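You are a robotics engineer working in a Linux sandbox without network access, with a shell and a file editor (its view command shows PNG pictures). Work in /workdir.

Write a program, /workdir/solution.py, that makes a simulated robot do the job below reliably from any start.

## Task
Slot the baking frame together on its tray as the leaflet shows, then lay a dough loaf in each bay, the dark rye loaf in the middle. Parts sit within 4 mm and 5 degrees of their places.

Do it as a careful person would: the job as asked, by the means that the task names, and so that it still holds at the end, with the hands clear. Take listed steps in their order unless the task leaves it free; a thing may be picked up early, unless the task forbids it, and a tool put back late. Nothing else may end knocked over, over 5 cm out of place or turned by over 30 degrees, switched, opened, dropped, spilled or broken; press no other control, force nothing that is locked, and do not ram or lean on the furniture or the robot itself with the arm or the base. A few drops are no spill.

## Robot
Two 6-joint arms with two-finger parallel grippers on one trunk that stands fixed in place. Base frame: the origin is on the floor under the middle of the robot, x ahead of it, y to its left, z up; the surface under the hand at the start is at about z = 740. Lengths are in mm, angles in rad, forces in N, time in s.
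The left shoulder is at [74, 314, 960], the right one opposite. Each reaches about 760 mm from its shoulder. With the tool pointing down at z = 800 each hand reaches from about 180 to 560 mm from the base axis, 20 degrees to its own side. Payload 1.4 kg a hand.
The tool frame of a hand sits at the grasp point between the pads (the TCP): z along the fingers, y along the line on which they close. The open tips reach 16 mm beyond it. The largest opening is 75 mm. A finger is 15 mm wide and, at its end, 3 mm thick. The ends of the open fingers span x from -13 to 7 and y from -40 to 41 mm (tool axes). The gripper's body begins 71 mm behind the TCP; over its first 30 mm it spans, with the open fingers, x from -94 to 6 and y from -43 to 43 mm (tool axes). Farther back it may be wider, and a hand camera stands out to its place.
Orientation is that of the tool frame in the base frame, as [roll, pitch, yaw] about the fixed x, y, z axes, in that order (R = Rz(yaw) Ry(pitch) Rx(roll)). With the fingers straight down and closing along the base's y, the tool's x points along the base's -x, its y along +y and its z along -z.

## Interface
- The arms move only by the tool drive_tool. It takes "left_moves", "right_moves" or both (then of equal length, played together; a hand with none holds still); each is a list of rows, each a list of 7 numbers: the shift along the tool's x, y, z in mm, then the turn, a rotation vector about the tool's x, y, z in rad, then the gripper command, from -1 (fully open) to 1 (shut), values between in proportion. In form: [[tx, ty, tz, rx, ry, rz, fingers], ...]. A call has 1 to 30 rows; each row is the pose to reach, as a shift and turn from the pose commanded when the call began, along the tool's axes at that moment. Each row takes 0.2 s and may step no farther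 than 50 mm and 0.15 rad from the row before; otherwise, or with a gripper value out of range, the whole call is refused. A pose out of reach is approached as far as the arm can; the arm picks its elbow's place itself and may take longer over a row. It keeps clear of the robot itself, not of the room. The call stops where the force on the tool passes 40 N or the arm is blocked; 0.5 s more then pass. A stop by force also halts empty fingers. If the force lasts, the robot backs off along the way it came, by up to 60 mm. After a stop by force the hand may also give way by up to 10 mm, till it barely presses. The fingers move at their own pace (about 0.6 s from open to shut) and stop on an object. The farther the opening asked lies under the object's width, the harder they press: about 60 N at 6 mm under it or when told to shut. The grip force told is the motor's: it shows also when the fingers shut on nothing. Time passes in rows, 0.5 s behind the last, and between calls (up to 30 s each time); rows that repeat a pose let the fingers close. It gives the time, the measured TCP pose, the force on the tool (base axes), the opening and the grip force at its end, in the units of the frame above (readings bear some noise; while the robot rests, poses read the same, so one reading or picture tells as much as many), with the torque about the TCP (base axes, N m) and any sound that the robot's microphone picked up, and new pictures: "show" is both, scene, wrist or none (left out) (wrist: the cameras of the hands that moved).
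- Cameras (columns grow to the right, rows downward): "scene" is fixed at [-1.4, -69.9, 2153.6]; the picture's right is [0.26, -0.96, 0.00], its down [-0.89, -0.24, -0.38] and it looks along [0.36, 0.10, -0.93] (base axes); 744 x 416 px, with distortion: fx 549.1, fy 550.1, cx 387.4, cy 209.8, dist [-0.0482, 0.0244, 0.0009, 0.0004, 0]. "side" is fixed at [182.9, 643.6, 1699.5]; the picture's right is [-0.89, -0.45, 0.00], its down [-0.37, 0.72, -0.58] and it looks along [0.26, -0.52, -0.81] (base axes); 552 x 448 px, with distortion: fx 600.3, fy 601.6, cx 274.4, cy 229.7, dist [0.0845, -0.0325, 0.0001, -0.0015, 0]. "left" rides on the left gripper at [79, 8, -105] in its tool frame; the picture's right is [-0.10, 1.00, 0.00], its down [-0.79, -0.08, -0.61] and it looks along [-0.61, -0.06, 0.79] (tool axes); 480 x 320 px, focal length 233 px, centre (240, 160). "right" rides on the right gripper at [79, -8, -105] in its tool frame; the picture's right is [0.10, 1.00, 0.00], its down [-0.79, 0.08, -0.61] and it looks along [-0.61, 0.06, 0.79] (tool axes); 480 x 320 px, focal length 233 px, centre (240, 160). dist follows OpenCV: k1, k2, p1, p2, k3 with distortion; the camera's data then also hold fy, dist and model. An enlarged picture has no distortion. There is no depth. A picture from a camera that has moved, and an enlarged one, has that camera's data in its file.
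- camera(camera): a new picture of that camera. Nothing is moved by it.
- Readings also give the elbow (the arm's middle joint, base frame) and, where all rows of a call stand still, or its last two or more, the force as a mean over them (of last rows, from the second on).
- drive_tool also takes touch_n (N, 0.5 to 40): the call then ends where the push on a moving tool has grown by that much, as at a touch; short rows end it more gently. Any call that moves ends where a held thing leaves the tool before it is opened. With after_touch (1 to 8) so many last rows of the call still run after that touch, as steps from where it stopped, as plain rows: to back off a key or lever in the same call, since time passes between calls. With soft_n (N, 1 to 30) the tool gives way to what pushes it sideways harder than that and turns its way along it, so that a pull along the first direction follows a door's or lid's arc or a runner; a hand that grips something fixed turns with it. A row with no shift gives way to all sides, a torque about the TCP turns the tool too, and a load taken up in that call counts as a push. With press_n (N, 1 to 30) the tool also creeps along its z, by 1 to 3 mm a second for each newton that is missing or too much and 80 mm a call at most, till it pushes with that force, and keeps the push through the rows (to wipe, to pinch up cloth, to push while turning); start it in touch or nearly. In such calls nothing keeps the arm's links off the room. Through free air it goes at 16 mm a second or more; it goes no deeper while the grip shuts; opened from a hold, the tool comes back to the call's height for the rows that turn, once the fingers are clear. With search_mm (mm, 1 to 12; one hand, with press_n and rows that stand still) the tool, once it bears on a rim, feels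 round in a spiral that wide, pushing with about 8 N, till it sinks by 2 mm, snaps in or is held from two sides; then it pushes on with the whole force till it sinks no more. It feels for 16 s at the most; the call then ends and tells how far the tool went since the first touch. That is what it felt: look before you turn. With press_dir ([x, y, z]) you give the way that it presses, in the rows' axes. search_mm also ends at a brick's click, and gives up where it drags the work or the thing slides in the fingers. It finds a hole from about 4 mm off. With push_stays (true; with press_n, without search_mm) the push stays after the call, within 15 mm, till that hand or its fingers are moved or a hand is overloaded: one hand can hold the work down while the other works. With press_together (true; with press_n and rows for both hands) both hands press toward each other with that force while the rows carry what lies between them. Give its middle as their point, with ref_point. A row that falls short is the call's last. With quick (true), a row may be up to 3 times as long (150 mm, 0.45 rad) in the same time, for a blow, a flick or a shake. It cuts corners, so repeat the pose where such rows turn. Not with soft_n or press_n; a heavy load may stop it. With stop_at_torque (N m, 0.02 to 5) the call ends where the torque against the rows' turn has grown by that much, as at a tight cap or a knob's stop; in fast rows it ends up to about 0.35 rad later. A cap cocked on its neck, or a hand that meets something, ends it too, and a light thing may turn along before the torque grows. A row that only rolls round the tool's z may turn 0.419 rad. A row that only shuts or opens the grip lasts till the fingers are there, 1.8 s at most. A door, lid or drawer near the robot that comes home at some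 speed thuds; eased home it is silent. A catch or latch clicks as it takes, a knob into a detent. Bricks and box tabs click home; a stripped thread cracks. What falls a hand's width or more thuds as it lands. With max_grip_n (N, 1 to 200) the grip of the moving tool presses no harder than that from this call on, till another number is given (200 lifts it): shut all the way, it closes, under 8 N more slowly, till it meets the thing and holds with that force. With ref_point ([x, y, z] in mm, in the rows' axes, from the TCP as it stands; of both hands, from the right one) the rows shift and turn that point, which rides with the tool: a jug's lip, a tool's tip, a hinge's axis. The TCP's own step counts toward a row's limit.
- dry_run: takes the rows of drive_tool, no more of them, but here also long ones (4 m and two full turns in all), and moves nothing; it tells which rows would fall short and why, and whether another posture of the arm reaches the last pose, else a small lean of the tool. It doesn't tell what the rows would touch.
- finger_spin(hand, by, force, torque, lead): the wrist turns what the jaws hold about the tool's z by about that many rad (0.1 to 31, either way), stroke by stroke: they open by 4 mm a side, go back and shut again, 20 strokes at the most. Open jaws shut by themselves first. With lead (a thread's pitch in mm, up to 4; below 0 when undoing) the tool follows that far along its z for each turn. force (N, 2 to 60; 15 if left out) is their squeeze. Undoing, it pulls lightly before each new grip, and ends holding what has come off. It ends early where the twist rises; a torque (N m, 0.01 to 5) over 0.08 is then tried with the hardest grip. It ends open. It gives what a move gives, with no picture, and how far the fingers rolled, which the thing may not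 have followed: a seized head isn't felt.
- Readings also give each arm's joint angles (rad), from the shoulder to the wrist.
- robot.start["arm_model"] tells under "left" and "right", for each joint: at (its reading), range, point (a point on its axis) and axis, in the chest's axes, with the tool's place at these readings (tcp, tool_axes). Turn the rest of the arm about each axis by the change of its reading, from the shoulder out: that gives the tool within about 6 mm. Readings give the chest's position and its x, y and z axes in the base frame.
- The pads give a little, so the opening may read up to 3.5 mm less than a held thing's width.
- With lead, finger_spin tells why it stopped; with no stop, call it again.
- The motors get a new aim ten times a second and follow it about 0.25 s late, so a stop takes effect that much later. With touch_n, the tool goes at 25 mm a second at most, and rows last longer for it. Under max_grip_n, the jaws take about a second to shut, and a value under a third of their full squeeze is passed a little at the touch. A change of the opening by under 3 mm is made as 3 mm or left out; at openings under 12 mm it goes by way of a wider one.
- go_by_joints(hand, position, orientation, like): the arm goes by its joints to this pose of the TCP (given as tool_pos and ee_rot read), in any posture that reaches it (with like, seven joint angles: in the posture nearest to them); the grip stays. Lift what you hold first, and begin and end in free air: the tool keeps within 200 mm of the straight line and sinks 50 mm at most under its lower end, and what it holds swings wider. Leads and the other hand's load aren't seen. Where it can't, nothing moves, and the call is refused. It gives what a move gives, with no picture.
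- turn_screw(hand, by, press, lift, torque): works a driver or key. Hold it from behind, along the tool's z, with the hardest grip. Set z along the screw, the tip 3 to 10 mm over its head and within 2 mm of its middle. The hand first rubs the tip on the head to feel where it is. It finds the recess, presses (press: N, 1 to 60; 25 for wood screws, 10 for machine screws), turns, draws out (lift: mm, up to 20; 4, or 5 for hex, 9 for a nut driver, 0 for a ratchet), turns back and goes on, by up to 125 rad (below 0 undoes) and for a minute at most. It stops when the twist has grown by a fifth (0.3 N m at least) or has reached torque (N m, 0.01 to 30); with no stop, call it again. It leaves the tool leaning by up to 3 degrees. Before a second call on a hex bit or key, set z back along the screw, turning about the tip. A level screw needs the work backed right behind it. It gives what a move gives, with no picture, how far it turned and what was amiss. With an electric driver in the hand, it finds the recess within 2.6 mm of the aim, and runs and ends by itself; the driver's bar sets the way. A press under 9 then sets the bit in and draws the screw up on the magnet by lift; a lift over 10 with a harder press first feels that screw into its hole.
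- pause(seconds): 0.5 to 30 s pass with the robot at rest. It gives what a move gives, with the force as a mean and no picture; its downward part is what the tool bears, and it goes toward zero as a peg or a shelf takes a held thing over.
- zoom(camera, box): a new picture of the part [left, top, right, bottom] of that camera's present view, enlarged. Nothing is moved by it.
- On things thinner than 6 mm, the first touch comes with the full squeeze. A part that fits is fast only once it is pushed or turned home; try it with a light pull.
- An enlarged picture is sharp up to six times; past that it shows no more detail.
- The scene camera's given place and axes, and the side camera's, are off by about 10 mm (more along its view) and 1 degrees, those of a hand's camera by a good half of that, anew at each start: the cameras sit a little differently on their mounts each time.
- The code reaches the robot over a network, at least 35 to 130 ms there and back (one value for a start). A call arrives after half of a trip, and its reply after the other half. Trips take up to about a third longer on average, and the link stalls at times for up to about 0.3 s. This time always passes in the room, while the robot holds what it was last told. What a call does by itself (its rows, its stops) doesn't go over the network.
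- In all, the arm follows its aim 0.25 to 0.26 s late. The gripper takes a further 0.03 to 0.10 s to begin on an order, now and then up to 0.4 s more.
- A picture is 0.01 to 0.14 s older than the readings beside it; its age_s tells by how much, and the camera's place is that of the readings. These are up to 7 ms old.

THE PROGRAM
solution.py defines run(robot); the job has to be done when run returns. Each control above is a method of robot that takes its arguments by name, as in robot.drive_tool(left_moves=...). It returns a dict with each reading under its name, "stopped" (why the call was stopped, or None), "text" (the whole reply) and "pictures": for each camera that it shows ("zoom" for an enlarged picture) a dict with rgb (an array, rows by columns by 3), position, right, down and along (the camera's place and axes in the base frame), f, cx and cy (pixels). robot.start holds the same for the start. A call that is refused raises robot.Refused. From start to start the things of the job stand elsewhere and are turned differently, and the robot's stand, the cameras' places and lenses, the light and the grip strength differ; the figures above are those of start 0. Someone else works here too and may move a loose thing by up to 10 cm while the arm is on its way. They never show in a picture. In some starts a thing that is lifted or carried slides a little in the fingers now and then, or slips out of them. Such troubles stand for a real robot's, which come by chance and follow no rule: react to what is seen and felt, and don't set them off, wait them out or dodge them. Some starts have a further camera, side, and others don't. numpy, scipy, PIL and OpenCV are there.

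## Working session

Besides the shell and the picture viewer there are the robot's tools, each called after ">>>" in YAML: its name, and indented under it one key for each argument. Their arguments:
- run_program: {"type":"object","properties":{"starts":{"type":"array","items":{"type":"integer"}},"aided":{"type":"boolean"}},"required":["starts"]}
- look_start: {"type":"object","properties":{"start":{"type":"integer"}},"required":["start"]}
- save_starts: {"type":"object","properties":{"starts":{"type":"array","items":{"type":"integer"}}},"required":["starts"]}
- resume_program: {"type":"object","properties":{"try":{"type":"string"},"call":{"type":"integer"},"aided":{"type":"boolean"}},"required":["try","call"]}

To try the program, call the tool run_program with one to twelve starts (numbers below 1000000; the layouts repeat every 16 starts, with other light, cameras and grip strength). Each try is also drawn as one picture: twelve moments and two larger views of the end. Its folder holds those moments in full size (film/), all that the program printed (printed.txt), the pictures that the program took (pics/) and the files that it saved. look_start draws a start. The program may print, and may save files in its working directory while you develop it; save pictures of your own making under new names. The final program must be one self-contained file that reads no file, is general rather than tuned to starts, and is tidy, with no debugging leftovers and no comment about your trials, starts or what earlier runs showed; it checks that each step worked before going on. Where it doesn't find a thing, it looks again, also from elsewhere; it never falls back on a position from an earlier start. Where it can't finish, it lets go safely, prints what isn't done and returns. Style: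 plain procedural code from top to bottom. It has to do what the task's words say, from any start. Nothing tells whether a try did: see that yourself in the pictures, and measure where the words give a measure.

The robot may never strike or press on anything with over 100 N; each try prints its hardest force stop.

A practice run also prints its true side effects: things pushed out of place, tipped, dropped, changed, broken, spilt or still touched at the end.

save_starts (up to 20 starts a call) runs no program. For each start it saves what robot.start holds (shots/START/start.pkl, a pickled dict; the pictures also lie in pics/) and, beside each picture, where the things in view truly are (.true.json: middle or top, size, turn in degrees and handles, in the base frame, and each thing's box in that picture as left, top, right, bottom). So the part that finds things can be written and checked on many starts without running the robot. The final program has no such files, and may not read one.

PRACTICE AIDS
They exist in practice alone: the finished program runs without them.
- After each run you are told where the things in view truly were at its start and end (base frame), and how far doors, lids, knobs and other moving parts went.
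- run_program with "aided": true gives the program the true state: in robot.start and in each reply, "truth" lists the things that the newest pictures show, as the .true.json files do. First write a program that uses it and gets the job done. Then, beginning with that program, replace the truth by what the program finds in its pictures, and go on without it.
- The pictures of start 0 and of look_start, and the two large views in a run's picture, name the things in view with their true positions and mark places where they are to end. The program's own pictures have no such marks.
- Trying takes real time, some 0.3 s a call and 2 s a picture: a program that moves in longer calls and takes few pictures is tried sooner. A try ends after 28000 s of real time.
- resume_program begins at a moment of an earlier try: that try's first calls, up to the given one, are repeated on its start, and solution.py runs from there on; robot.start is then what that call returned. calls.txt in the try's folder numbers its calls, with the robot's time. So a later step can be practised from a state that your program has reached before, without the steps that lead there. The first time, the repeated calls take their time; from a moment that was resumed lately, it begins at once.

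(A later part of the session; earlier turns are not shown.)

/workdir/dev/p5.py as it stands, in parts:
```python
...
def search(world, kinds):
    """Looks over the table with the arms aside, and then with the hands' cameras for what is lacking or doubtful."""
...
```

```bash
cd /workdir && cat dev/p5.py
```

```text
# ---------------------------------------------------------------- finding things

CELL = 2.5
GRID = np.stack(np.meshgrid(np.arange(60, 860, CELL), np.arange(-680, 680, CELL), indexing="ij"), -1)
UNSEEN = 0.4


def is_loaf(thing):
    return thing["kind"] in LOAVES


def corners(thing, T=None):
    a, b, h = thing["shape"]["size"]
    return apply(placed(thing) if T is None else T, box((-a / 2, a / 2), (-b / 2, b / 2), (0, h)))


def middle(thing):
    return corners(thing).mean(0)


def distance_to(thing, points):
    """Distance of points from the thing's box; below zero inside it."""
    half = thing["shape"]["size"] / 2
    beyond = abs(apply(inverse(placed(thing)), points) - UP * half[2]) - half
    return np.linalg.norm(np.maximum(beyond, 0), axis=-1) + np.minimum(beyond.max(-1), 0)


def resting_cov(thing, shift, angle, lift=0.1, tilt=0.1):
    """How unsure the pose of a resting thing is: along the table and about the upright, and out of that."""
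    R = np.kron(np.eye(2), placed(thing)[:3, :3])
    return R.T @ spread((shift, shift, lift), (tilt, tilt, angle)) @ R


def evidence_for(view, colour, known):
    """From 0 to 1, how much each pixel looks like that colour; UNSEEN behind the robot and the known things."""
    image = cv2.GaussianBlur(view["image"], (0, 0), 0.8)
    warm, yellow, light = warmth(image), yellowness(image), brightness(image)
    light = light - np.percentile(light, 75)
    evidence = {"wood": ramp(warm, 0.25, 0.42) * ramp(yellow, 0.01, 0.05),
                "white": ramp(yellow, 0.03, 0.07) * ramp(warm, 0.48, 0.38),
                "rye": ramp(warm, 0.22, 0.38) * ramp(yellow, 0.03, -0.02) * ramp(light, -0.1, -0.45),
                "tray": ramp(light, -0.3, -0.7) * ramp(warm, 0.25, 0.1),
                "plank": ramp(warm, 0.12, 0.28) * ramp(yellow, 0.08, 0.04)}[colour].astype(np.float32)
    for block in view["screens"] + [corners(t) for t in known if t["kind"] != "tray"]:
        pixels, depth = project(view, block)
        if depth.min() > 10:
            cv2.fillConvexPoly(evidence, cv2.convexHull(np.round(pixels).astype(np.int32)), UNSEEN)
    return evidence


def from_above(view, image, z):
    """The picture as a map of the level z."""
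    pixels, depth = project(view, np.dstack([GRID, np.full(GRID.shape[:2], z)]))
    pixels[depth < 25] = -9
    return cv2.remap(image, pixels.astype(np.float32), None, cv2.INTER_LINEAR, borderValue=UNSEEN)


def grain(view, z):
    """The direction of the edges in a map of the level z, as cosine and sine of twice their normal's angle."""
    red = np.log(cv2.GaussianBlur(view["image"], (0, 0), 0.8)[..., 0] + 12)
    gx, gy = np.gradient(from_above(view, red, z))
    power = gx ** 2 + gy ** 2 + 0.025 ** 2
    return (gx ** 2 - gy ** 2) / power, 2 * gx * gy / power


def guesses(view, kind, roll, floor, known, count=5):
    """Scored poses at which such a thing, rolled about its length and resting at that height, fits the picture."""
    shape = SHAPES[kind]
    rolled = frame(R=turn((roll, 0, 0))) @ frame(-UP * shape["size"][2] / 2)
    a, b, h = abs(rolled[:3, :3] @ shape["size"]) / 2
    loaf = kind in LOAVES
    centre = floor + h + (PLANK_SIZE[2] / 2 if loaf else 0)
    evidence = evidence_for(view, shape["colour"], known)
    footprint = np.min([from_above(view, evidence, centre + s * h * (0.4 if loaf else 0.9)) for s in (-1, 1)], 0)
    edges = grain(view, centre) if loaf else ()
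    steps = np.arange(-int((a + b + 14) / CELL), int((a + b + 14) / CELL) + 1) * CELL
    x, y = np.meshgrid(steps, steps, indexing="ij")
    yaws = np.arange(0, np.pi, 0.2 if loaf else 4 / a)
    scores = []
    for yaw in yaws:
        u, v = abs(x * np.cos(yaw) + y * np.sin(yaw)), abs(y * np.cos(yaw) - x * np.sin(yaw))
        beyond = np.hypot(np.maximum(u - a + b, 0), v) - b if loaf else np.maximum(u - a, v - b)
        inside, ring = beyond < 0, (beyond > 2) & (beyond < 12)
        sides, ends = ring & (u < 0.9 * a), ring & (v < b)
        pattern = inside / inside.sum() - 0.35 * sides / sides.sum() - 0.25 * ends / ends.sum()
        score = cv2.filter2D(footprint, -1, pattern)
        if loaf:
            rim, normal = abs(beyond) < 2.5, np.arctan2(*np.gradient(beyond)[::-1])
            patterns = [wave(2 * normal) * rim / rim.sum() for wave in (np.cos, np.sin)]
            score *= 0.6 + sum(cv2.filter2D(edge, -1, pattern) for edge, pattern in zip(edges, patterns))
        scores.append(score)
    best, which = np.max(scores, 0), np.argmax(scores, 0)
    peaks = np.argwhere((best >= cv2.dilate(best, np.ones((9, 9)))) & (best > 0.33))
    peaks = sorted(map(tuple, peaks), key=lambda p: -best[p])[:count]
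    return [node(upright(*GRID[p], centre, yaws[which[p]]) @ rolled, None, kind=kind, shape=shape, score=best[p],
                 view=view, eye=placed(view["camera"])[:3, 3]) for p in peaks]


def overlaps(thing, others):
    length = thing["shape"]["size"][0]
    spine = middle(thing) + np.outer(np.linspace(-0.45, 0.45, 20) * length, placed(thing)[:3, 0])
    return any(np.mean(distance_to(other, spine) < 2) > 0.35 for other in others
               if not {"tray", "plank"} & {other["kind"], thing["kind"]})


def is_cut_off(board):
    """Whether a board reaches the border of its picture, so that its length doesn't show."""
    ends = middle(board) + np.outer((-1, 1), placed(board)[:3, 0]) * (board["shape"]["size"][0] / 2 + 12)
    return not in_picture(board["view"], project(board["view"], ends)[0]).all()


def detect(views, kind, known, fallen=False):
    """The clearest thing of that kind that the views show apart from the known things, or None."""
    rolls = (0, np.pi / 2, -np.pi / 2) if fallen and kind in LENGTH else (0,)
    floors = (TABLE, FRAME_TOP) if fallen and kind != "tray" else (TABLE,)
    ranked = [g for view, roll, floor in itertools.product(views, rolls, floors)
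              for g in guesses(view, kind, roll, floor, known)
              if floor == TABLE or any(distance_to(t, middle(g)) < 70 for t in known if t["kind"] in LENGTH)]
    best, record = None, 1.15
    for thing in sorted((g for g in ranked if not (kind in LENGTH and is_cut_off(g))), key=lambda g: -g["score"])[:12]:
        if thing["score"] + 0.88 < record or overlaps(thing, known):
            continue
        loose = (5, 9) if is_loaf(thing) else (6, 10) if abs(thing["T"][2, 2]) < 0.5 else (0.1, 0.1)
        thing["cov"] = resting_cov(thing, 3, 5 if is_loaf(thing) else 2, *loose)
        fit([thing.pop("view")], [thing], [thing], known, coarse=[thing])
        CAND.append(thing)  #DEV
        if thing["matched"] > max(0.45, record - thing["score"]) and not overlaps(thing, known):
            best, record = thing, thing["matched"] + thing["score"]
    return best


# ---------------------------------------------------------------- looking

PARTS = {"tray": 1, "long": 2, "cross": 4, "rye": 1, "white": 2}
LOOSE_MOUNT = spread((12, 12, 20), 1.0)
QUARTERS = (box((170, 740), (-330, 560), (TABLE, TABLE + HEIGHT)),
            box((110, 790), (-620, -60), (TABLE, TABLE + HEIGHT)))


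def screens(world, own=None):
    """The robot's blocks; of the arm whose camera looks, only its fingers and palm."""
    blocks = [corners(beam(world["arms"][0]))]
    for arm in world["arms"]:
        blocks += arm_blocks(arm)[:9 if arm is own else None]
    return blocks


def hand_view(world, arm):
    expect_tool(arm)
    picture = world["robot"].camera(camera=arm["hand"])["pictures"][arm["hand"]]
    return make_view(picture, arm["camera"], screens(world, arm))


def fixed_views(world, points, cameras=None):
    """An enlarged picture of the room round these points from each fixed camera."""
    views = []
    for camera in cameras or world["cameras"]:
        size = np.array(camera["whole"]["image"].shape[1::-1])
        pixels = project(camera["whole"], points)[0]
        low, high = np.clip(pixels.min(0), 0, size), np.clip(pixels.max(0), 0, size)
        if (high - low).min() > 20:
            reply = world["robot"].zoom(camera=camera["name"], box=[int(v) for v in (*low, *high)])
            views.append(make_view(reply["pictures"]["zoom"], camera, screens(world)))
    return views


def surroundings(things, margin=30):
    points = np.vstack([corners(t) for t in things])
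    return (points[:, None] + box((-margin, margin), (-margin, margin), (0,))).reshape(-1, 3)


def others_than(world, *things):
    return [t for t in world["things"] if not any(t is thing for thing in things)]


def of_kind(world, *kinds):
    return [t for t in world["things"] if t["kind"] in kinds]


def leeway(thing, scale):
    """The covariance of a thing that may have moved by about that many mm, as the fingers or its support let it."""
    if thing["parent"]:
        turns = (0.15, 1.6 * scale, 0.5 * scale) if is_loaf(thing) else (0.15, scale, 0.15)
        return spread((1.5 * scale, 0.2, scale), turns)
    if thing["kind"] == "tray":
        return resting_cov(thing, 0.45 * scale ** 2, 0.2 * scale, 0.02, 0.01)
    if thing.get("level"):
        return resting_cov(thing, scale, (2 if is_loaf(thing) else 0.5) * scale, 0.02, 0.02)
    if is_loaf(thing):
        return spread(1.3 * scale, (4 * scale, 2 * scale, 2 * scale))
    return resting_cov(thing, scale, 0.5 * scale, 0.6 * scale, 0.6 * scale)


def floor_at(world, points):
    """The height of the table, the tray's floor or the plank under these points."""
    flat = np.asarray(points) * (1, 1, 0) + UP * (TABLE + 1)
    supports = [(t, TRAY_FLOOR) for t in of_kind(world, "tray")] + [(t, PLANK_SIZE[2]) for t in world["planks"]]
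    return flat[..., 2] - 1 + sum(height * (distance_to(t, flat) < 0) for t, height in supports)


def height_over_floor(world, points):
    return (points[:, 2] - floor_at(world, points)).min()


def is_over_tray(world, thing):
    return floor_at(world, middle(thing)) == TABLE + TRAY_FLOOR


def set_level(world, thing):
    """Puts a board that was seen all but flat on the table or the tray exactly on it, and a loaf on the tray too."""
    floor, T = floor_at(world, middle(thing)), thing["T"]
    if is_loaf(thing):
        near = is_over_tray(world, thing) and abs(middle(thing)[2] - LOAF_SIZE[2] / 2 - floor) < 9
    else:
        near = thing["kind"] != "tray" and abs(corners(thing)[::2, 2] - floor).max() < 8
    thing["level"] = bool(near) and not thing["parent"] and not thing["overturned"]
    if thing["level"]:
        thing["T"] = upright(*apply(T, 0.6 * thing["shape"]["size"][2] * UP)[:2], floor, yaw_of(T))


def fitness(thing):
    return thing["found"] - 0.5 * thing["shown"]


def snap_to_rim(views, tray, others):
    """Shifts the tray to where both edges of its rim show. Its outline alone may fit a shadow's edge as well."""
    shape, shifts = tray["shape"], np.arange(-7, 7.1, 0.5)
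    steps = box(shifts, shifts, np.arange(-2, 3) * 0.005) @ np.eye(6)[[0, 1, 5]]
    score = -np.sum((steps * (1, 1, 0, 0, 0, 150) / 3) ** 2, 1)
    for hull in (shape["hull"], shape["mouth"]):
        edge = dict(tray, shape=dict(shape, hull=hull, blocks=shape["blocks"][:1]))
        for seen in sightings(views, [edge], others):
            pixels, J, normals, weight = (a[::2] for a in (*pixel_rates(seen, [edge]), seen["normals"], seen["weight"]))
            moved, light = pixels + np.einsum("nkd,sd->snk", J, steps), brightness(seen["view"]["image"])
            score += np.tanh((read_pixels(light, moved + normals) - read_pixels(light, moved - normals)) / 0.2) @ weight
    tray.update(T=nudge(tray["T"], steps[score.argmax()]), cov=leeway(tray, 1.5))
    fit(views, [tray], [tray], others, reaches=(2, 2))


def follow_thing(world, views, thing, scale):
    """Finds a thing again that may have moved by a few times that many mm. In doubt, each view leads a search."""
    others, trials = others_than(world, thing), []
    swings = (0, 0.8, -0.8) if is_loaf(thing) and thing["parent"] else (0,)
    for leading, swing in itertools.product([views, []] + [[view] for view in views], swings):
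        trial = dict(thing, T=about(np.eye(3)[1], 10 * UP, swing) @ thing["T"], cov=leeway(thing, scale))
        if leading:
            fit(leading, [trial], [trial], others, coarse=[trial])
        if leading is not views:
            fit(views, [trial], [trial], others)
        trials.append(trial)
        if trial["found"] >= 0.75 * trial["shown"]:
            break
    thing.update(max(trials, key=fitness))
    if thing["kind"] == "tray":
        snap_to_rim(views, thing, others)
    set_level(world, thing)


def look(world, arm, around=(), moved=()):
    """Corrects the hand's pose and the things' by new pictures. Things that may have moved are sought widely.

    The fixed cameras join in where things to look around are given; over the tray, the second is tuned to the first.
    """
    views = (fixed_views(world, surroundings(around)) if around else []) + ([hand_view(world, arm)] if arm else [])
    tools = [arm["tool"]] if arm else []
    tuned = world["cameras"][1:] if any(t["kind"] == "tray" for t in around) else []
    before = [t["T"] for t in world["things"]]
    for thing in moved:
        follow_thing(world, views, thing, 3)
    for thing in world["things"]:
        half_hidden = is_loaf(thing) and thing["parent"] and placed(thing)[2, 3] < FRAME_TOP - 25
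        thing["cov"] = leeway(thing, 0.01 if half_hidden else 0.6)
    unsure = [t for t in tools if np.trace(t["cov"][:3, :3]) > 8]
    cov = fit(views, world["things"], tools + world["things"] + tuned, coarse=unsure)
    for thing, T in zip(world["things"], before):
        if thing["matched"] < 0.35:
            thing["T"] = T
    for camera in tuned:
        camera["cov"] = np.linalg.inv(0.7 * np.linalg.inv(cov[-6:, -6:]) + 0.3 * np.linalg.inv(LOOSE_MOUNT))
    LOOKED(world, arm, views, moved)  #DEV
    if arm and views[-1]["found"] > 0.5 * views[-1]["shown"]:
        learn_errors(arm, cov[:6, :6])
    return views


def is_seen(thing, share=0.55):
    return thing["matched"] > share and thing["found"] > 0.7 * share * thing["shown"]


def lacking(world, kinds):
    return [kind for kind in kinds if len(of_kind(world, kind)) < PARTS[kind]]


def add_things(world, views, kinds):
    """Adds what the views show of the things of those kinds that are not known yet."""
    for kind in kinds:
        while lacking(world, (kind,)) and (thing := detect(views, kind, world["things"], world["begun"])):
            thing.update(doubtful=world["begun"] and kind != "tray", overturned=False)
            world["things"].append(thing)
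            set_level(world, thing)
            SAY("found %s %.2f %.2f %s" % (kind, thing["score"], thing["matched"], fmt(thing["T"])))  #DEV


def find_plank(world, views):
    plank = detect(views, "plank", world["things"])
    if plank:
        world["planks"] = [plank]


def calibrate_fixed(world):
    """Finds the things in the fixed cameras' pictures, and puts those cameras right by them."""
    views, cameras = [], []
    for camera in world["cameras"]:
        own = fixed_views(world, QUARTERS[0], [camera]) + fixed_views(world, QUARTERS[1], [camera])
        solid = of_kind(world, "tray", "long", "cross")
        if solid:
            camera["cov"] = LOOSE_MOUNT
            fit(own, solid, [camera], coarse=[camera])
            if sum(v["found"] for v in own) < 0.35 * sum(v["shown"] for v in own) + 100:
                continue
        add_things(world, own, ("tray", "long", "cross"))
        views, cameras = views + own, cameras + [camera]
        for thing in world["things"]:
            thing["cov"] = resting_cov(thing, 15, 3, 0.02, 0.02)
        fit(views, world["things"], cameras + world["things"])
    world["cameras"] = cameras
    add_things(world, views, LOAVES)
    find_plank(world, views)
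    LOOKED(world, None, views, world["things"])  #DEV


def calibrate_mount(arm, pictures):
    """Puts the hand's camera right by the open fingers in its pictures. Tells whether both were clear."""
    fingers = [node(frame((0, side * OPEN / 2, 0)), None, arm["tool"], shape=finger_shape(side, SIDE[arm["hand"]]))
               for side in (-1, 1)]
    fit([make_view(p, arm["camera"]) for p in pictures], fingers, [arm["camera"]], coarse=[arm["camera"]])
    return min(f["matched"] for f in fingers) > 0.7


def lookout(arm, point, heading, tilt):
    """The reachable pose nearest to one from which the hand's camera sees the point clear of the fingers."""
    heading += np.arctan2(*(point - foot(arm))[[1, 0]])
    place = point - (30 + 200 * np.tan(tilt)) * np.array([np.cos(heading), np.sin(heading), 0])
    out = unit((place - foot(arm)) * (1, 1, 0))
    for shift in sorted(range(-400, 250, 20), key=abs):
        pose = tool_pose(*(place + shift * out)[:2], TABLE + 170, heading, tilt)
        if solve_angles(arm, pose)[1] > 0.1:
            break
    return pose


def peek(world, arm, point, heading=0.0, things=()):
    """The hand's view of a point; at one near the robot it looks back from the front, past the beam."""
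    tilt = np.interp(np.linalg.norm((point - foot(arm))[:2]), (190, 300, 600), (-25, 3, 15)) * DEG
    make_way(world, arm)
    travel(world, arm, lookout(arm, point, heading, tilt), OPEN)
    return dict(look(world, arm, things, things)[-1], camera=node(placed(arm["camera"]), None))


def make_way(world, arm):
    for other in world["arms"]:
        if other is not arm:
            park(world, other)


def calibrate_arm(world, arm):
    """Learns the errors of the hand's camera and of the arm by looking at the work in several postures."""
    make_way(world, arm)
    side, pictures = SIDE[arm["hand"]], [world["robot"].start["pictures"][arm["hand"]]]
    tray = middle(of_kind(world, "tray")[0]) if of_kind(world, "tray") else WORK_MIDDLE
    mounted = False
    for shift, heading, tilt in (((40, 120), 0, 12), ((90, 60), -50, 10), ((40, 180), 35, 0), ((0, -20), 0, 25)):
        travel(world, arm, lookout(arm, tray + (shift[0], side * shift[1], 0), side * heading * DEG, tilt * DEG))
        if not mounted:
            pictures.append(world["robot"].camera(camera=arm["hand"])["pictures"][arm["hand"]])
            arm["camera"]["gains"] = colour_cast(pictures)
            mounted = calibrate_mount(arm, pictures)
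        look(world, arm)
    look(world, arm, of_kind(world, "tray"), of_kind(world, "tray"))


def refresh(world, views):
    """Follows the things that these views don't show where they were, and adds those that are lacking."""
    for thing in world["things"]:
        thing["cov"] = leeway(thing, 0.6)
    if world["things"]:
        fit(views, world["things"], world["things"])
    for thing in [t for t in world["things"] if not t["parent"] and t["shown"] > 30 and not is_seen(t)]:
        follow_thing(world, views, thing, 4)
        thing["doubtful"] = thing["kind"] != "tray"
        if not is_seen(thing):
            SAY("lost %s %.2f %d/%d" % (thing["kind"], thing["matched"], thing["found"], thing["shown"]))  #DEV
            world["things"] = others_than(world, thing)
    add_things(world, views, PARTS)


def likely_pose(views, thing, known, seed):
    """The pose of a thing's middle, near the line along which it was seen, at which all views show its colour."""
    rng = np.random.default_rng(seed)
    size, ray = thing["shape"]["size"], thing["eye"] - middle(thing)
    body = box(*(np.linspace(-1, 1, n) for n in (7, 2, 3))) * size * (0.33 if is_loaf(thing) else 0.46)
    maps = [evidence_for(view, thing["shape"]["colour"], known) for view in views]
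    heights = rng.uniform(TABLE, FRAME_TOP + 40, 100) - middle(thing)[2]
    best = np.c_[middle(thing) + np.outer(heights / ray[2], ray), np.tile((yaw_of(thing["T"]), 0, 0), (100, 1))]
    for width in (1, 0.5, 0.35, 0.25, 0.15, 0.08):
        scatter = width * np.array([16, 16, 12, 0.5, 0.35, 0 if is_loaf(thing) else 1.2])
        trials = best[rng.integers(len(best), size=3000)] + scatter * rng.normal(size=(3000, 6))
        points = body @ Rotation.from_euler("ZYX", trials[:, 3:]).as_matrix().swapaxes(1, 2) + trials[:, None, :3]
        score = -np.mean(points[..., 2] < TABLE - 3, 1) * len(views)
        for view, evidence in zip(views, maps):
            pixels = project(view, points)[0]
            score += np.where(in_picture(view, pixels), read_pixels(evidence, pixels), UNSEEN).mean(1)
        best = trials[np.argsort(-score)[:40]]
    return frame(best[0, :3], Rotation.from_euler("ZYX", best[0, 3:]).as_matrix())


def locate(views, thing, known):
    """Finds how a thing lies that may have fallen any way up."""
    half, fits = frame(UP * thing["shape"]["size"][2] / 2), []
    poses = [thing["T"] @ half] + [likely_pose(views, thing, known, seed) for seed in range(8)]
    for T, roll in itertools.product(poses, (0,) if is_loaf(thing) else (0, np.pi)):
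        pivot = node(T @ frame(R=turn((roll, 0, 0))), spread(6, (3, 10, 8) if is_loaf(thing) else (14, 5, 4)))
        trial = dict(thing, T=inverse(half), parent=pivot)
        fit(views, [trial], [pivot], known, coarse=[pivot])
        fits.append(dict(trial, T=placed(trial), parent=None, doubtful=False))
        CAND.append(fits[-1])  #DEV
    thing.update(max(fits, key=fitness))


def handiest_arm(world, thing):
    return min(world["arms"], key=lambda arm: abs(np.linalg.norm((middle(thing) - foot(arm))[:2]) - 400))


def examine(world, thing):
    """Looks from several sides at a thing that may have fallen. Forgets it if it isn't there.

    An overturned loaf has its belly higher, so it shows as one that hovers over its support.
    """
    arm = handiest_arm(world, thing)
    make_way(world, None)
    find_plank(world, overview(world))
    world["things"] = others_than(world, thing)
    views = fixed_views(world, surroundings([thing], 70))
    views += [peek(world, arm, middle(thing), heading * DEG) for heading in (-35, 35)]
    locate(views, thing, world["things"])
    fit(views, [thing], [thing], world["things"], reaches=(2,)); LOOKED(world, None, views, [thing])  #DEV
    SAY("examined %s %d/%d %s" % (thing["kind"], thing["found"], thing["shown"], fmt(thing["T"])))  #DEV
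    if is_loaf(thing):
        hover = height_over_floor(world, apply(stance(thing, 0), thing["shape"]["hull"]))
        thing["overturned"] = 3.8 < hover % HEIGHT < 17 and abs(thing["T"][2, 0]) < 0.25
        SAY("hover %.1f" % hover)  #DEV
    if is_seen(thing):
        world["things"].append(thing)
        set_level(world, thing)


def doubt_things(world):
    """Marks the parts that the last pictures didn't show as they are thought to lie."""
    for thing in of_kind(world, *LENGTH, *LOAVES):
        thing["doubtful"] |= thing["worst"] < 0.45


def overview(world):
    return fixed_views(world, QUARTERS[0]) + fixed_views(world, QUARTERS[1])


def search(world, kinds):
    """Looks over the table with the arms aside, and then with the hands' cameras for what is lacking or doubtful."""
    make_way(world, None)
    refresh(world, overview(world))
    stations = (170, 460), (300, 420), (250, 180), (450, 380), (430, 60), (620, 330), (620, 60), (400, 600)
    for arm, (x, y) in itertools.product(world["arms"][::-1 if kinds[-1] in LOAVES else 1], stations):
        if lacking(world, kinds):
            add_things(world, [peek(world, arm, np.array([x, SIDE[arm["hand"]] * y, TABLE]))], kinds)
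    for _ in range(2):
        for thing in [t for t in world["things"] if t["doubtful"]]:
            examine(world, thing)
            doubt_things(world)


def look_again(world, thing):
    thing["doubtful"] = True
    search(world, ("tray", thing["kind"]))
```

```bash
cd /workdir && sed -n 80,190p dev/p3.py; cat dev/ll.sh dev/le.sh dev/lg.sh; ls runs/043_start1018 runs/044_start1018 | head -40; sed -n 1,5p runs/043_start1018/calls.txt | cut -c1-400
```

```text
    spin = np.arctan2(-np.sum(x * aside, -1), np.sum(y * aside, -1))
    drop = wrist[2] - knuckle[2]
    out = np.hypot(W[..., 0], W[..., 1]) + drop * np.sin(pitch) - (shoulder - base)[0]
    high = W[..., 2] + drop * np.cos(pitch) - (shoulder - base)[2]
    upper, fore = np.linalg.norm(elbow - shoulder), np.linalg.norm(wrist - elbow)
    stretch = (out ** 2 + high ** 2 - upper ** 2 - fore ** 2) / (2 * upper * fore)
    bend = np.arccos(np.clip(stretch, -1, 1))
    lift = np.arctan2(out, high) - np.arctan2(fore * np.sin(bend), upper + fore * np.cos(bend))
    fold = bend - np.arctan2(*(wrist - elbow)[[0, 2]])
    angles = np.stack([swing, lift, fold, pitch - lift - fold, sway, spin], -1)
    room = np.minimum(angles - arm["limits"][:, 0], arm["limits"][:, 1] - angles).min(-1)
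    return angles, np.minimum(room, 0.5 * (bend - 0.3) - np.maximum(stretch - 1, 0))


def read_angles(arm, reply):
    """The joint readings, refined by the finer reading of the tool's place."""
    angles = (np.array(reply[arm["hand"] + "_joint angles"])[JOINTS] - SQUARE) * arm["signs"]
    T, points, axes = links(arm, angles)
    J = np.cross(axes, T[:3, 3] - points).T
    return angles + J.T @ np.linalg.solve(J @ J.T + 150.0 ** 2 * np.eye(3), reply[arm["hand"] + "_tool_pos"] - T[:3, 3])


# ---------------------------------------------------------------- where the hand truly is

# The arm's errors: its stand (shift, turn), the tool (shift, turn), joint offsets, give under load, backlash.
ERROR_SPREAD = np.r_[[12, 12, 6], [0.012] * 3, [1] * 3, [0.004] * 3, [0.02] * 6, [0.001] * 3, [0.015] * 3, 0.0015]
TOOL_ERROR = slice(6, 12)


def error_rates(arm, angles):
    """The tool's pose as read at these angles, and how each of the arm's errors shifts and turns it."""
    T, points, axes = links(arm, angles)
    J = joint_rates(T, points, axes)
    footing = np.hstack([np.eye(6)[:, :3] @ T[:3, :3].T, joint_rates(T, np.tile(WORK_MIDDLE, (3, 1)), np.eye(3))])
    return T, np.hstack([footing, np.eye(6), J, J * joint_loads(T, points, axes), J @ arm["way"][:, None]])


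def true_pose(arm, angles):
    T, rates = error_rates(arm, angles)
    return nudge(T, rates @ arm["error"])


def angles_for(arm, pose):
    """The joint readings at which the tool truly has this pose, and the room left to the arm's limits."""
    angles, room = solve_angles(arm, pose)
    for _ in range(3):
        angles, room = solve_angles(arm, pose @ inverse(nudge(np.eye(4), error_rates(arm, angles)[1] @ arm["error"])))
    return angles, room


def expect_tool(arm):
    """Sets the tool's node to what the readings and the errors learnt so far tell."""
    rates = error_rates(arm, arm["angles"])[1]
    arm["tool"].update(T=true_pose(arm, arm["angles"]), cov=rates @ arm["error_cov"] @ rates.T + spread(0.25, 0.06))


def learn_errors(arm, seen_cov):
    """Takes the tool's node, as the pictures corrected it, into the arm's errors."""
    rates = error_rates(arm, arm["angles"])[1]
    gain = arm["error_cov"] @ rates.T @ np.linalg.inv(arm["tool"]["cov"])
    arm["error"] = arm["error"] + gain @ step_between(true_pose(arm, arm["angles"]), arm["tool"]["T"])
    arm["error_cov"] = arm["error_cov"] + gain @ (seen_cov - arm["tool"]["cov"]) @ gain.T


def make_arm(start, hand):
    arm = arm_geometry(start, hand)
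    angles, picture = read_angles(arm, start), start["pictures"][hand]
    tool = node(links(arm, angles)[0], None)
    mount = inverse(tool["T"]) @ camera_pose(picture)
    camera = node(mount, spread((4, 4, 8), 0.35), tool, gains=colour_cast([picture]))
    arm.update(angles=angles, command=angles, anchored=False, way=np.zeros(6), band=DEAD_BAND, sag=SAG, opening=OPEN,
               width=start[hand + "_grip_width"], error=0 * ERROR_SPREAD, error_cov=np.diag(ERROR_SPREAD ** 2),
               tool=tool, camera=camera, held=None, failed=[])
    return arm


def stand(arm):
    """What takes the arm's stand from where it is read to where the pictures have it."""
    return frame(arm["error"][:3]) @ about(arm["error"][3:6], WORK_MIDDLE, 1)


def foot(arm):
    """A point on the upright axis about which the arm swings."""
    return apply(stand(arm) @ arm["chest"], arm["points"][0])


def beam(arm):
    """The robot's own beam, on which the arms stand."""
    place = stand(arm) @ arm["chest"] @ frame((40, 0, -163))
    return node(place, None, shape=dict(size=np.array([240.0, 860.0, 60.0])))


def arm_blocks(arm):
    """Blocks that enclose the gripper, its camera and the arm's links."""
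    blocks = list(apply(arm["tool"]["T"], np.vstack([gripper_blocks(arm["width"]), [HAND_CAMERA]])))
    _, points, axes = links(arm, arm["angles"])
    points = apply(stand(arm), points)
    rod = apply(arm["tool"]["T"], [(80, 0, -115), (-20, 0, -140)])
    for a, b, r in ((*points[0:2], 40), (*points[1:3], 45), (*points[2:4], 55), (*points[3:5], 45), (*rod, 10)):
        along = unit(b - a)
        across = unit(np.cross(along, axes[1] + 0.01))
        link = box((-r, np.linalg.norm(b - a) + r), (-r, r), (-r, r))
        blocks.append(a + link @ [along, across, np.cross(along, across)])
    return blocks
# ll.sh RUN [pattern] : compact log from the first loaf on
awk "/${2:-== (white|rye)}/{p=1} p" /workdir/runs/$1/log.txt | grep -v ' look \| z[78][0-9][0-9] miss' | sed 's/-0\.00/0/g; s/0\.00/0/g; s/stopped in row/row/; s/(right hand): the held thing.*//; s/(left hand): the held thing.*//; s/ tilt 0.0 0.0//; s/\(\.[0-9]\)[0-9]/\1/g; s/\.0 / /g; s/grip miss/gm/' | awk '/==/{printf "\n%s ",$1} {$1=""; printf "%s;", substr($0,1,150)}' | sed 's/==//' | cut -c1-${3:-330}; echo
for d in /workdir/runs/$1_start*; do echo "#### ${d##*start}"; grep -v "  look\|^c[0-9] found\|^c1[0-9] found\| shot " $d/log.txt | sed 's/ tilt [-0-9.]* [-0-9.]*//g; s/stopped in //; s/(right hand).*//; s/(left hand).*//; s/^c\([0-9]*\) ==/== \1/; s/^c[0-9]* //; s/ yaw / y/g; s/\(\.[0-9]\)[0-9]/\1/g; s/grip miss/gm/' | tr '\n' ';' | sed 's/;==/\n==/g' | grep "${2:-.}" | cut -c1-${3:-300}; done
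# lg.sh RUN c0 c1 [all]
awk -v a=$2 -v b=$3 -v all=$4 '{c=substr($1,2)+0} c>=a && c<=b && (all!="" || $2!="look")' /workdir/runs/$1/log.txt | sed 's/-0\.00/0/g; s/0\.00/0/g' | cut -c1-170
runs/043_start1018:
calls.txt
film.png
printed.txt
solution.py

runs/044_start1018:
calls.txt
film
film.png
l008.jpg
l011.jpg
l013.jpg
l015.jpg
l017.jpg
l019.jpg
l023.jpg
l025.jpg
l027.jpg
l029.jpg
l031.jpg
l034.jpg
l036.jpg
l038.jpg
l044.jpg
l047.jpg
l052.jpg
l057.jpg
l060.jpg
l062.jpg
l065.jpg
l072.jpg
l075.jpg
l080.jpg
l085.jpg
l090.jpg
l092.jpg
l095.jpg
l101.jpg
l106.jpg
1 0.9 s go_by_joints
2 6.4 s drive_tool
3 7.2 s go_by_joints
4 12.7 s drive_tool
5 12.8 s zoom
```

```bash
cd /workdir && cat > dev/w1.py <<'E'
import re,glob,collections
D=collections.defaultdict(list)
for f in sorted(glob.glob('runs/0[3-4]*_start*/log.txt')):
    n=int(f[5:8])
    if n<33: continue
    cur=None
    for l in open(f):
        m=re.search(r'== (white|rye|detour|aside|turn over)\S* .*?[LR]\d+\(u(-?\d+) t(-?\d+)(?: l(-?\d+))?',l)
        if '==' in l:
            cur=(m.group(1),int(m.group(3)),abs(int(m.group(4) or 0))) if m else None
        m=re.search(r'in hand .* w([\d.]+)',l)
        if m and cur and float(m.group(1))>25:
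            D[(cur[0] if cur[0] in('aside','turn over') else 'n',cur[2])].append(float(m.group(1)));cur=None
for k in sorted(D): print(k,len(D[k]),' '.join('%.1f'%w for w in sorted(D[k])))
E
python dev/w1.py; grep -h "DROPPED\|regrip" runs/0[34]*_start*/log.txt | awk '{print $2,$3,$4}' | sort | uniq -c | sort -rn | head -40
```

```text
('n', 0) 65 42.9 43.0 43.0 43.2 43.2 43.2 43.2 43.2 43.2 43.2 43.3 43.3 43.3 43.3 43.4 43.4 43.4 43.4 43.5 43.6 43.6 43.6 43.7 43.7 43.8 43.9 43.9 43.9 44.0 44.1 44.2 44.2 44.2 44.2 44.5 44.5 44.6 44.7 44.9 44.9 44.9 45.2 45.2 45.2 45.2 45.2 45.2 45.3 45.4 45.4 45.4 45.4 45.5 45.6 45.6 45.6 45.7 46.1 46.2 46.6 46.7 46.7 46.9 47.0 47.0
('n', 6) 4 44.5 45.5 45.6 45.9
('n', 12) 6 42.1 42.3 44.4 44.5 44.8 44.8
('n', 18) 2 43.3 43.8
('n', 24) 1 44.2
('n', 30) 2 40.9 41.6
('n', 36) 3 42.6 42.8 42.8
     11 DROPPED width 0.0
      1 regrip w47.2 
      1 DROPPED width 8.4
      1 DROPPED width 4.8
      1 DROPPED width 27.2
      1 DROPPED width 24.1
      1 DROPPED width 23.1
      1 DROPPED width 23.0
      1 DROPPED width 22.6
      1 DROPPED width 22.4
      1 DROPPED width 20.7
      1 DROPPED width 20.5
      1 DROPPED width 20.0
      1 DROPPED width 19.6
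      1 DROPPED width 19.3
      1 DROPPED width 18.5
      1 DROPPED width 18.4
      1 DROPPED width 18.3
      1 DROPPED width 16.7
      1 DROPPED width 16.3
      1 DROPPED width 16.2
      1 DROPPED width 16.0
      1 DROPPED width 15.6
      1 DROPPED width 15.4
      1 DROPPED width 15.0
      1 DROPPED width 14.7
      1 DROPPED width 12.9
      1 DROPPED width 0.7
```

```bash
cd /workdir && cat runs/061_start1018/printed.txt | cut -c1-900; cat runs/060_start1018/printed.txt | cut -c1-1500; cat runs/059_start1018/printed.txt | cut -c1-1500; ls runs/041_start* -d; ls runs/043_start1014
```

```text
46 43 44 43 43 46 43 43 44 44 43 44 43 43 46 44 46 43 43 43.1/6.6(3.7s)>43.1/7.1>43.1/7.0 43 44 46 43 44 43 43 46 43.0/7.2(3.7s)>43.0/6.9>43.0/7.5 43 43.0/7.4(3.7s)>43.1/7.7>43.1/7.6 43 46 44 43 43 46 44 43 44 46 43 46 43 43 46 43 43.1/7.1(3.7s)>43.1/7.8>43.1/7.4 44 46 46 44 46 46 43 43 43 47 45 46 47 44 44 46 43.6/7.0(3.7s)>43.6/7.0>43.6/6.8 46 46 43.1/7.8(3.9s)>43.1/7.7>43.1/7.7 44 46 46.2/3.7(3.7s)>46.2/3.5>46.2/3.1 43 44 46 46 44 45 46 44 45 46 44 46 44 46 46 44 45 46 44 46 44 45 46 44 45 46 44 45 46 44 45 44 45 46 44 46 46 44 46 43.0/6.3(3.8s)>43.0/7.0>43.0/6.8 44 43 44 43 43 43 44 43 43 43 43 44 43 43 43 44 43 43 43
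43.2/6.3 43.2/6.6 43.2/5.7
43.9/4.9 43.9/5.3 43.9/5.0
43.7/5.8 43.7/5.4 43.7/5.4
43.6/5.7 43.6/5.9 43.6/5.5
stopped in row 6 (right hand): the held thing left the tool; the commanded pose is now the measured one
47 (62, 55, 50) 46.4/3.3 +44.3/5.0  46.7/3.1!>46.7/3.1>46.7/2.8  46.6/2.8 +44.4/5.1  46.8/3.0!>46.8/3.4>46.8/2.8  46.7/2.2! +44.4/3.9  46.3/2.0!>46.3/2.4>46.3/2.8  47.5/1.5 +43.8/2.8!
45 (62, 55, 50) 45.0/1.3! +41.8/3.8!  45.0/1.6!>44.8/0.0>44.8/0.1  44.8/0.1 +41.8/0.0  44.8/0.0>44.8/0.1>44.8/0.0  44.8/0.1 +41.8/0.0  44.8/0.1>44.8/0.1>44.8/0.2  44.8/0.0 +41.8/0.0
44 (62, 55, 48) 43.8/0.1  43.8/0.1>43.8/0.0>43.8/0.0  43.8/0.0  43.8/0.0>43.8/0.0>43.8/0.0  44.2/0.0  44.2/0.1>44.2/0.2>44.2/0.0  44.2/0.1
44 () 44.2/0.0  44.2/0.0>44.2/0.1>44.2/0.0  44.2/0.0  44.2/0.0>44.2/0.0>44.2/0.0  44.2/0.2  44.2/0.0>44.2/0.2>44.2/0.0  44.2/0.1
43.5 (60, 52, 47) 43.1/0.0  43.1/0.1>43.1/0.0>43.1/0.0  43.0/0.0  43.0/0.1>43.0/0.0>43.0/0.0  43.0/0.0  43.0/0.2>43.0/0.1>43.0/0.1  43.0/0.1
43 (62, 55, 50, 46.5) 43.0/0.1  43.0/0.0>43.0/0.0>43.0/0.1  43.0/0.0  43.0/0.1>43.0/0.1>43.0/0.1  43.0/0.1  43.0/0.1>43.0/0.1>43.0/0.0  43.0/0.0
A5 42.5 45.8/3.7/3.0 43.0/6.1/3.2 43.0/6.6/3.3 43.0/7.1/3.6 43.4/6.4/3.0 45.8/4.0/3.0 43.7/6.2/3.2 43.0/7.7/3.3
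A200 42.5 42.6/8.1/2.0! 43.2/7.3/2.2 42.6/7.9/2.0! 43.2/6.9/2.2 42.7/8.1/2.0! 43.2/6.7/2.2 42.7/7.6/2.0! 42.5/8.1/2.0!
A5 41.0 43.6/6.3/3.0 43.7/6.4/2.8 43.1/6.7/3.3 43.4/6.2/3.0 45.8/3.8/3.0 43.0/7.2/3.5 43.4/6.1/3.0 45.8/2.8/2.8
B 43.5 43.2/0.1/3.2!>37.9/7.9/2.2 42.6/2.1/3.0>38.3/7.4/1.2 43.7/1.4/2.6>42.2/2.6/1.2 43.0/1.9/2.8>39.6/5.2/1.6 42.2/2.1/2.8>38.2/7.3/1.4 42.8/2.5/2.8>39.7/5.2/1.6 42.4/2.7/2.7>38.6/6.7/1.5 42.4/3.5/3.0>38.3/7.2/1.2 43.1/1.6/2.8>39.4/5.7/1.7 43.0/2.2/3.0>38.9/6.5/1.4 43.4/1.3/2.7!>40.1/4.3/1.2 42.7/2.0/2.8>38.0/8.6/1.7 43.4/1.0/2.7!>38.5/7.7/1.7 42.2/3.0/3.0>38.4/7.5/1.2 43.0/2.0/3.0>38.4/7.6/1.7 43.0/2.4/2.8>38.2/8.5/2.1 42.8/2.1/2.8>38.4/8.1/1.7 43.7/1.4/2.8!>39.2/6.6/1.2 42.8/1.7/2.8>38.0/8.7/1.8 42.6/2.3/3.0>37.8/9.3/1.7 42.6/2.6/2.8>38.2/8.8/2.2 42.8/2.5/2.7>36.8/2.8/2.0
B 46 45.7/0.9/2.4>40.6/3.5/1.2 44.8/1.4/2.6>40.0/4.5/1.2 45.2/1.3/2.6>38.0/8.1/2.1 45.2/0.7/2.6>38.2/8.4/2.2 45.2/0.6/2.6>40.2/4.2/1.4 46.3/1.1/2.6>41.3/3.3/1.6 45.5/0.8/2.6>41.2/2.7/2.0 45.4/1.0/2.6>40.6/4.1/1.6 44.8/0.2/2.6>39.8/5.1/1.2 45.0/0.6/2.6>40.2/4.2/1.4 45.4/0.9/2.6>40.3/4.8/1.5 45.4/0.5/2.6>40.3/4.6/1.2 46.3/0.0/2.6>39.2/6.0/1.4 45.4/1.0/2.6>40.0/4.5/2.1 45.1/0.3/2.6>38.5/7.7/1.9 45.6/1.0/2.7>40.6/4.0/1.4 45.6/0.7/2.6>40.6/4.1/1.2 44.8/1.1/2.6>41.3/3.6/1.6 45.4/0.7/2.6>37.9/8.4/2.2 45.0/0.1/2.6>40.0/4.9/1.2 45.1/0.6/2.6>40.8/3.8/1.2 44.9/0.7/2.6>40.1/4.7/1.2
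runs/041_start176
runs/041_start177
runs/041_start179
runs/041_start182
runs/041_start184
runs/041_start185
runs/041_start187
runs/041_start189
runs/041_start190
runs/041_start191
runs/041_start210
runs/041_start220
calls.txt
film.png
printed.txt
solution.py
```

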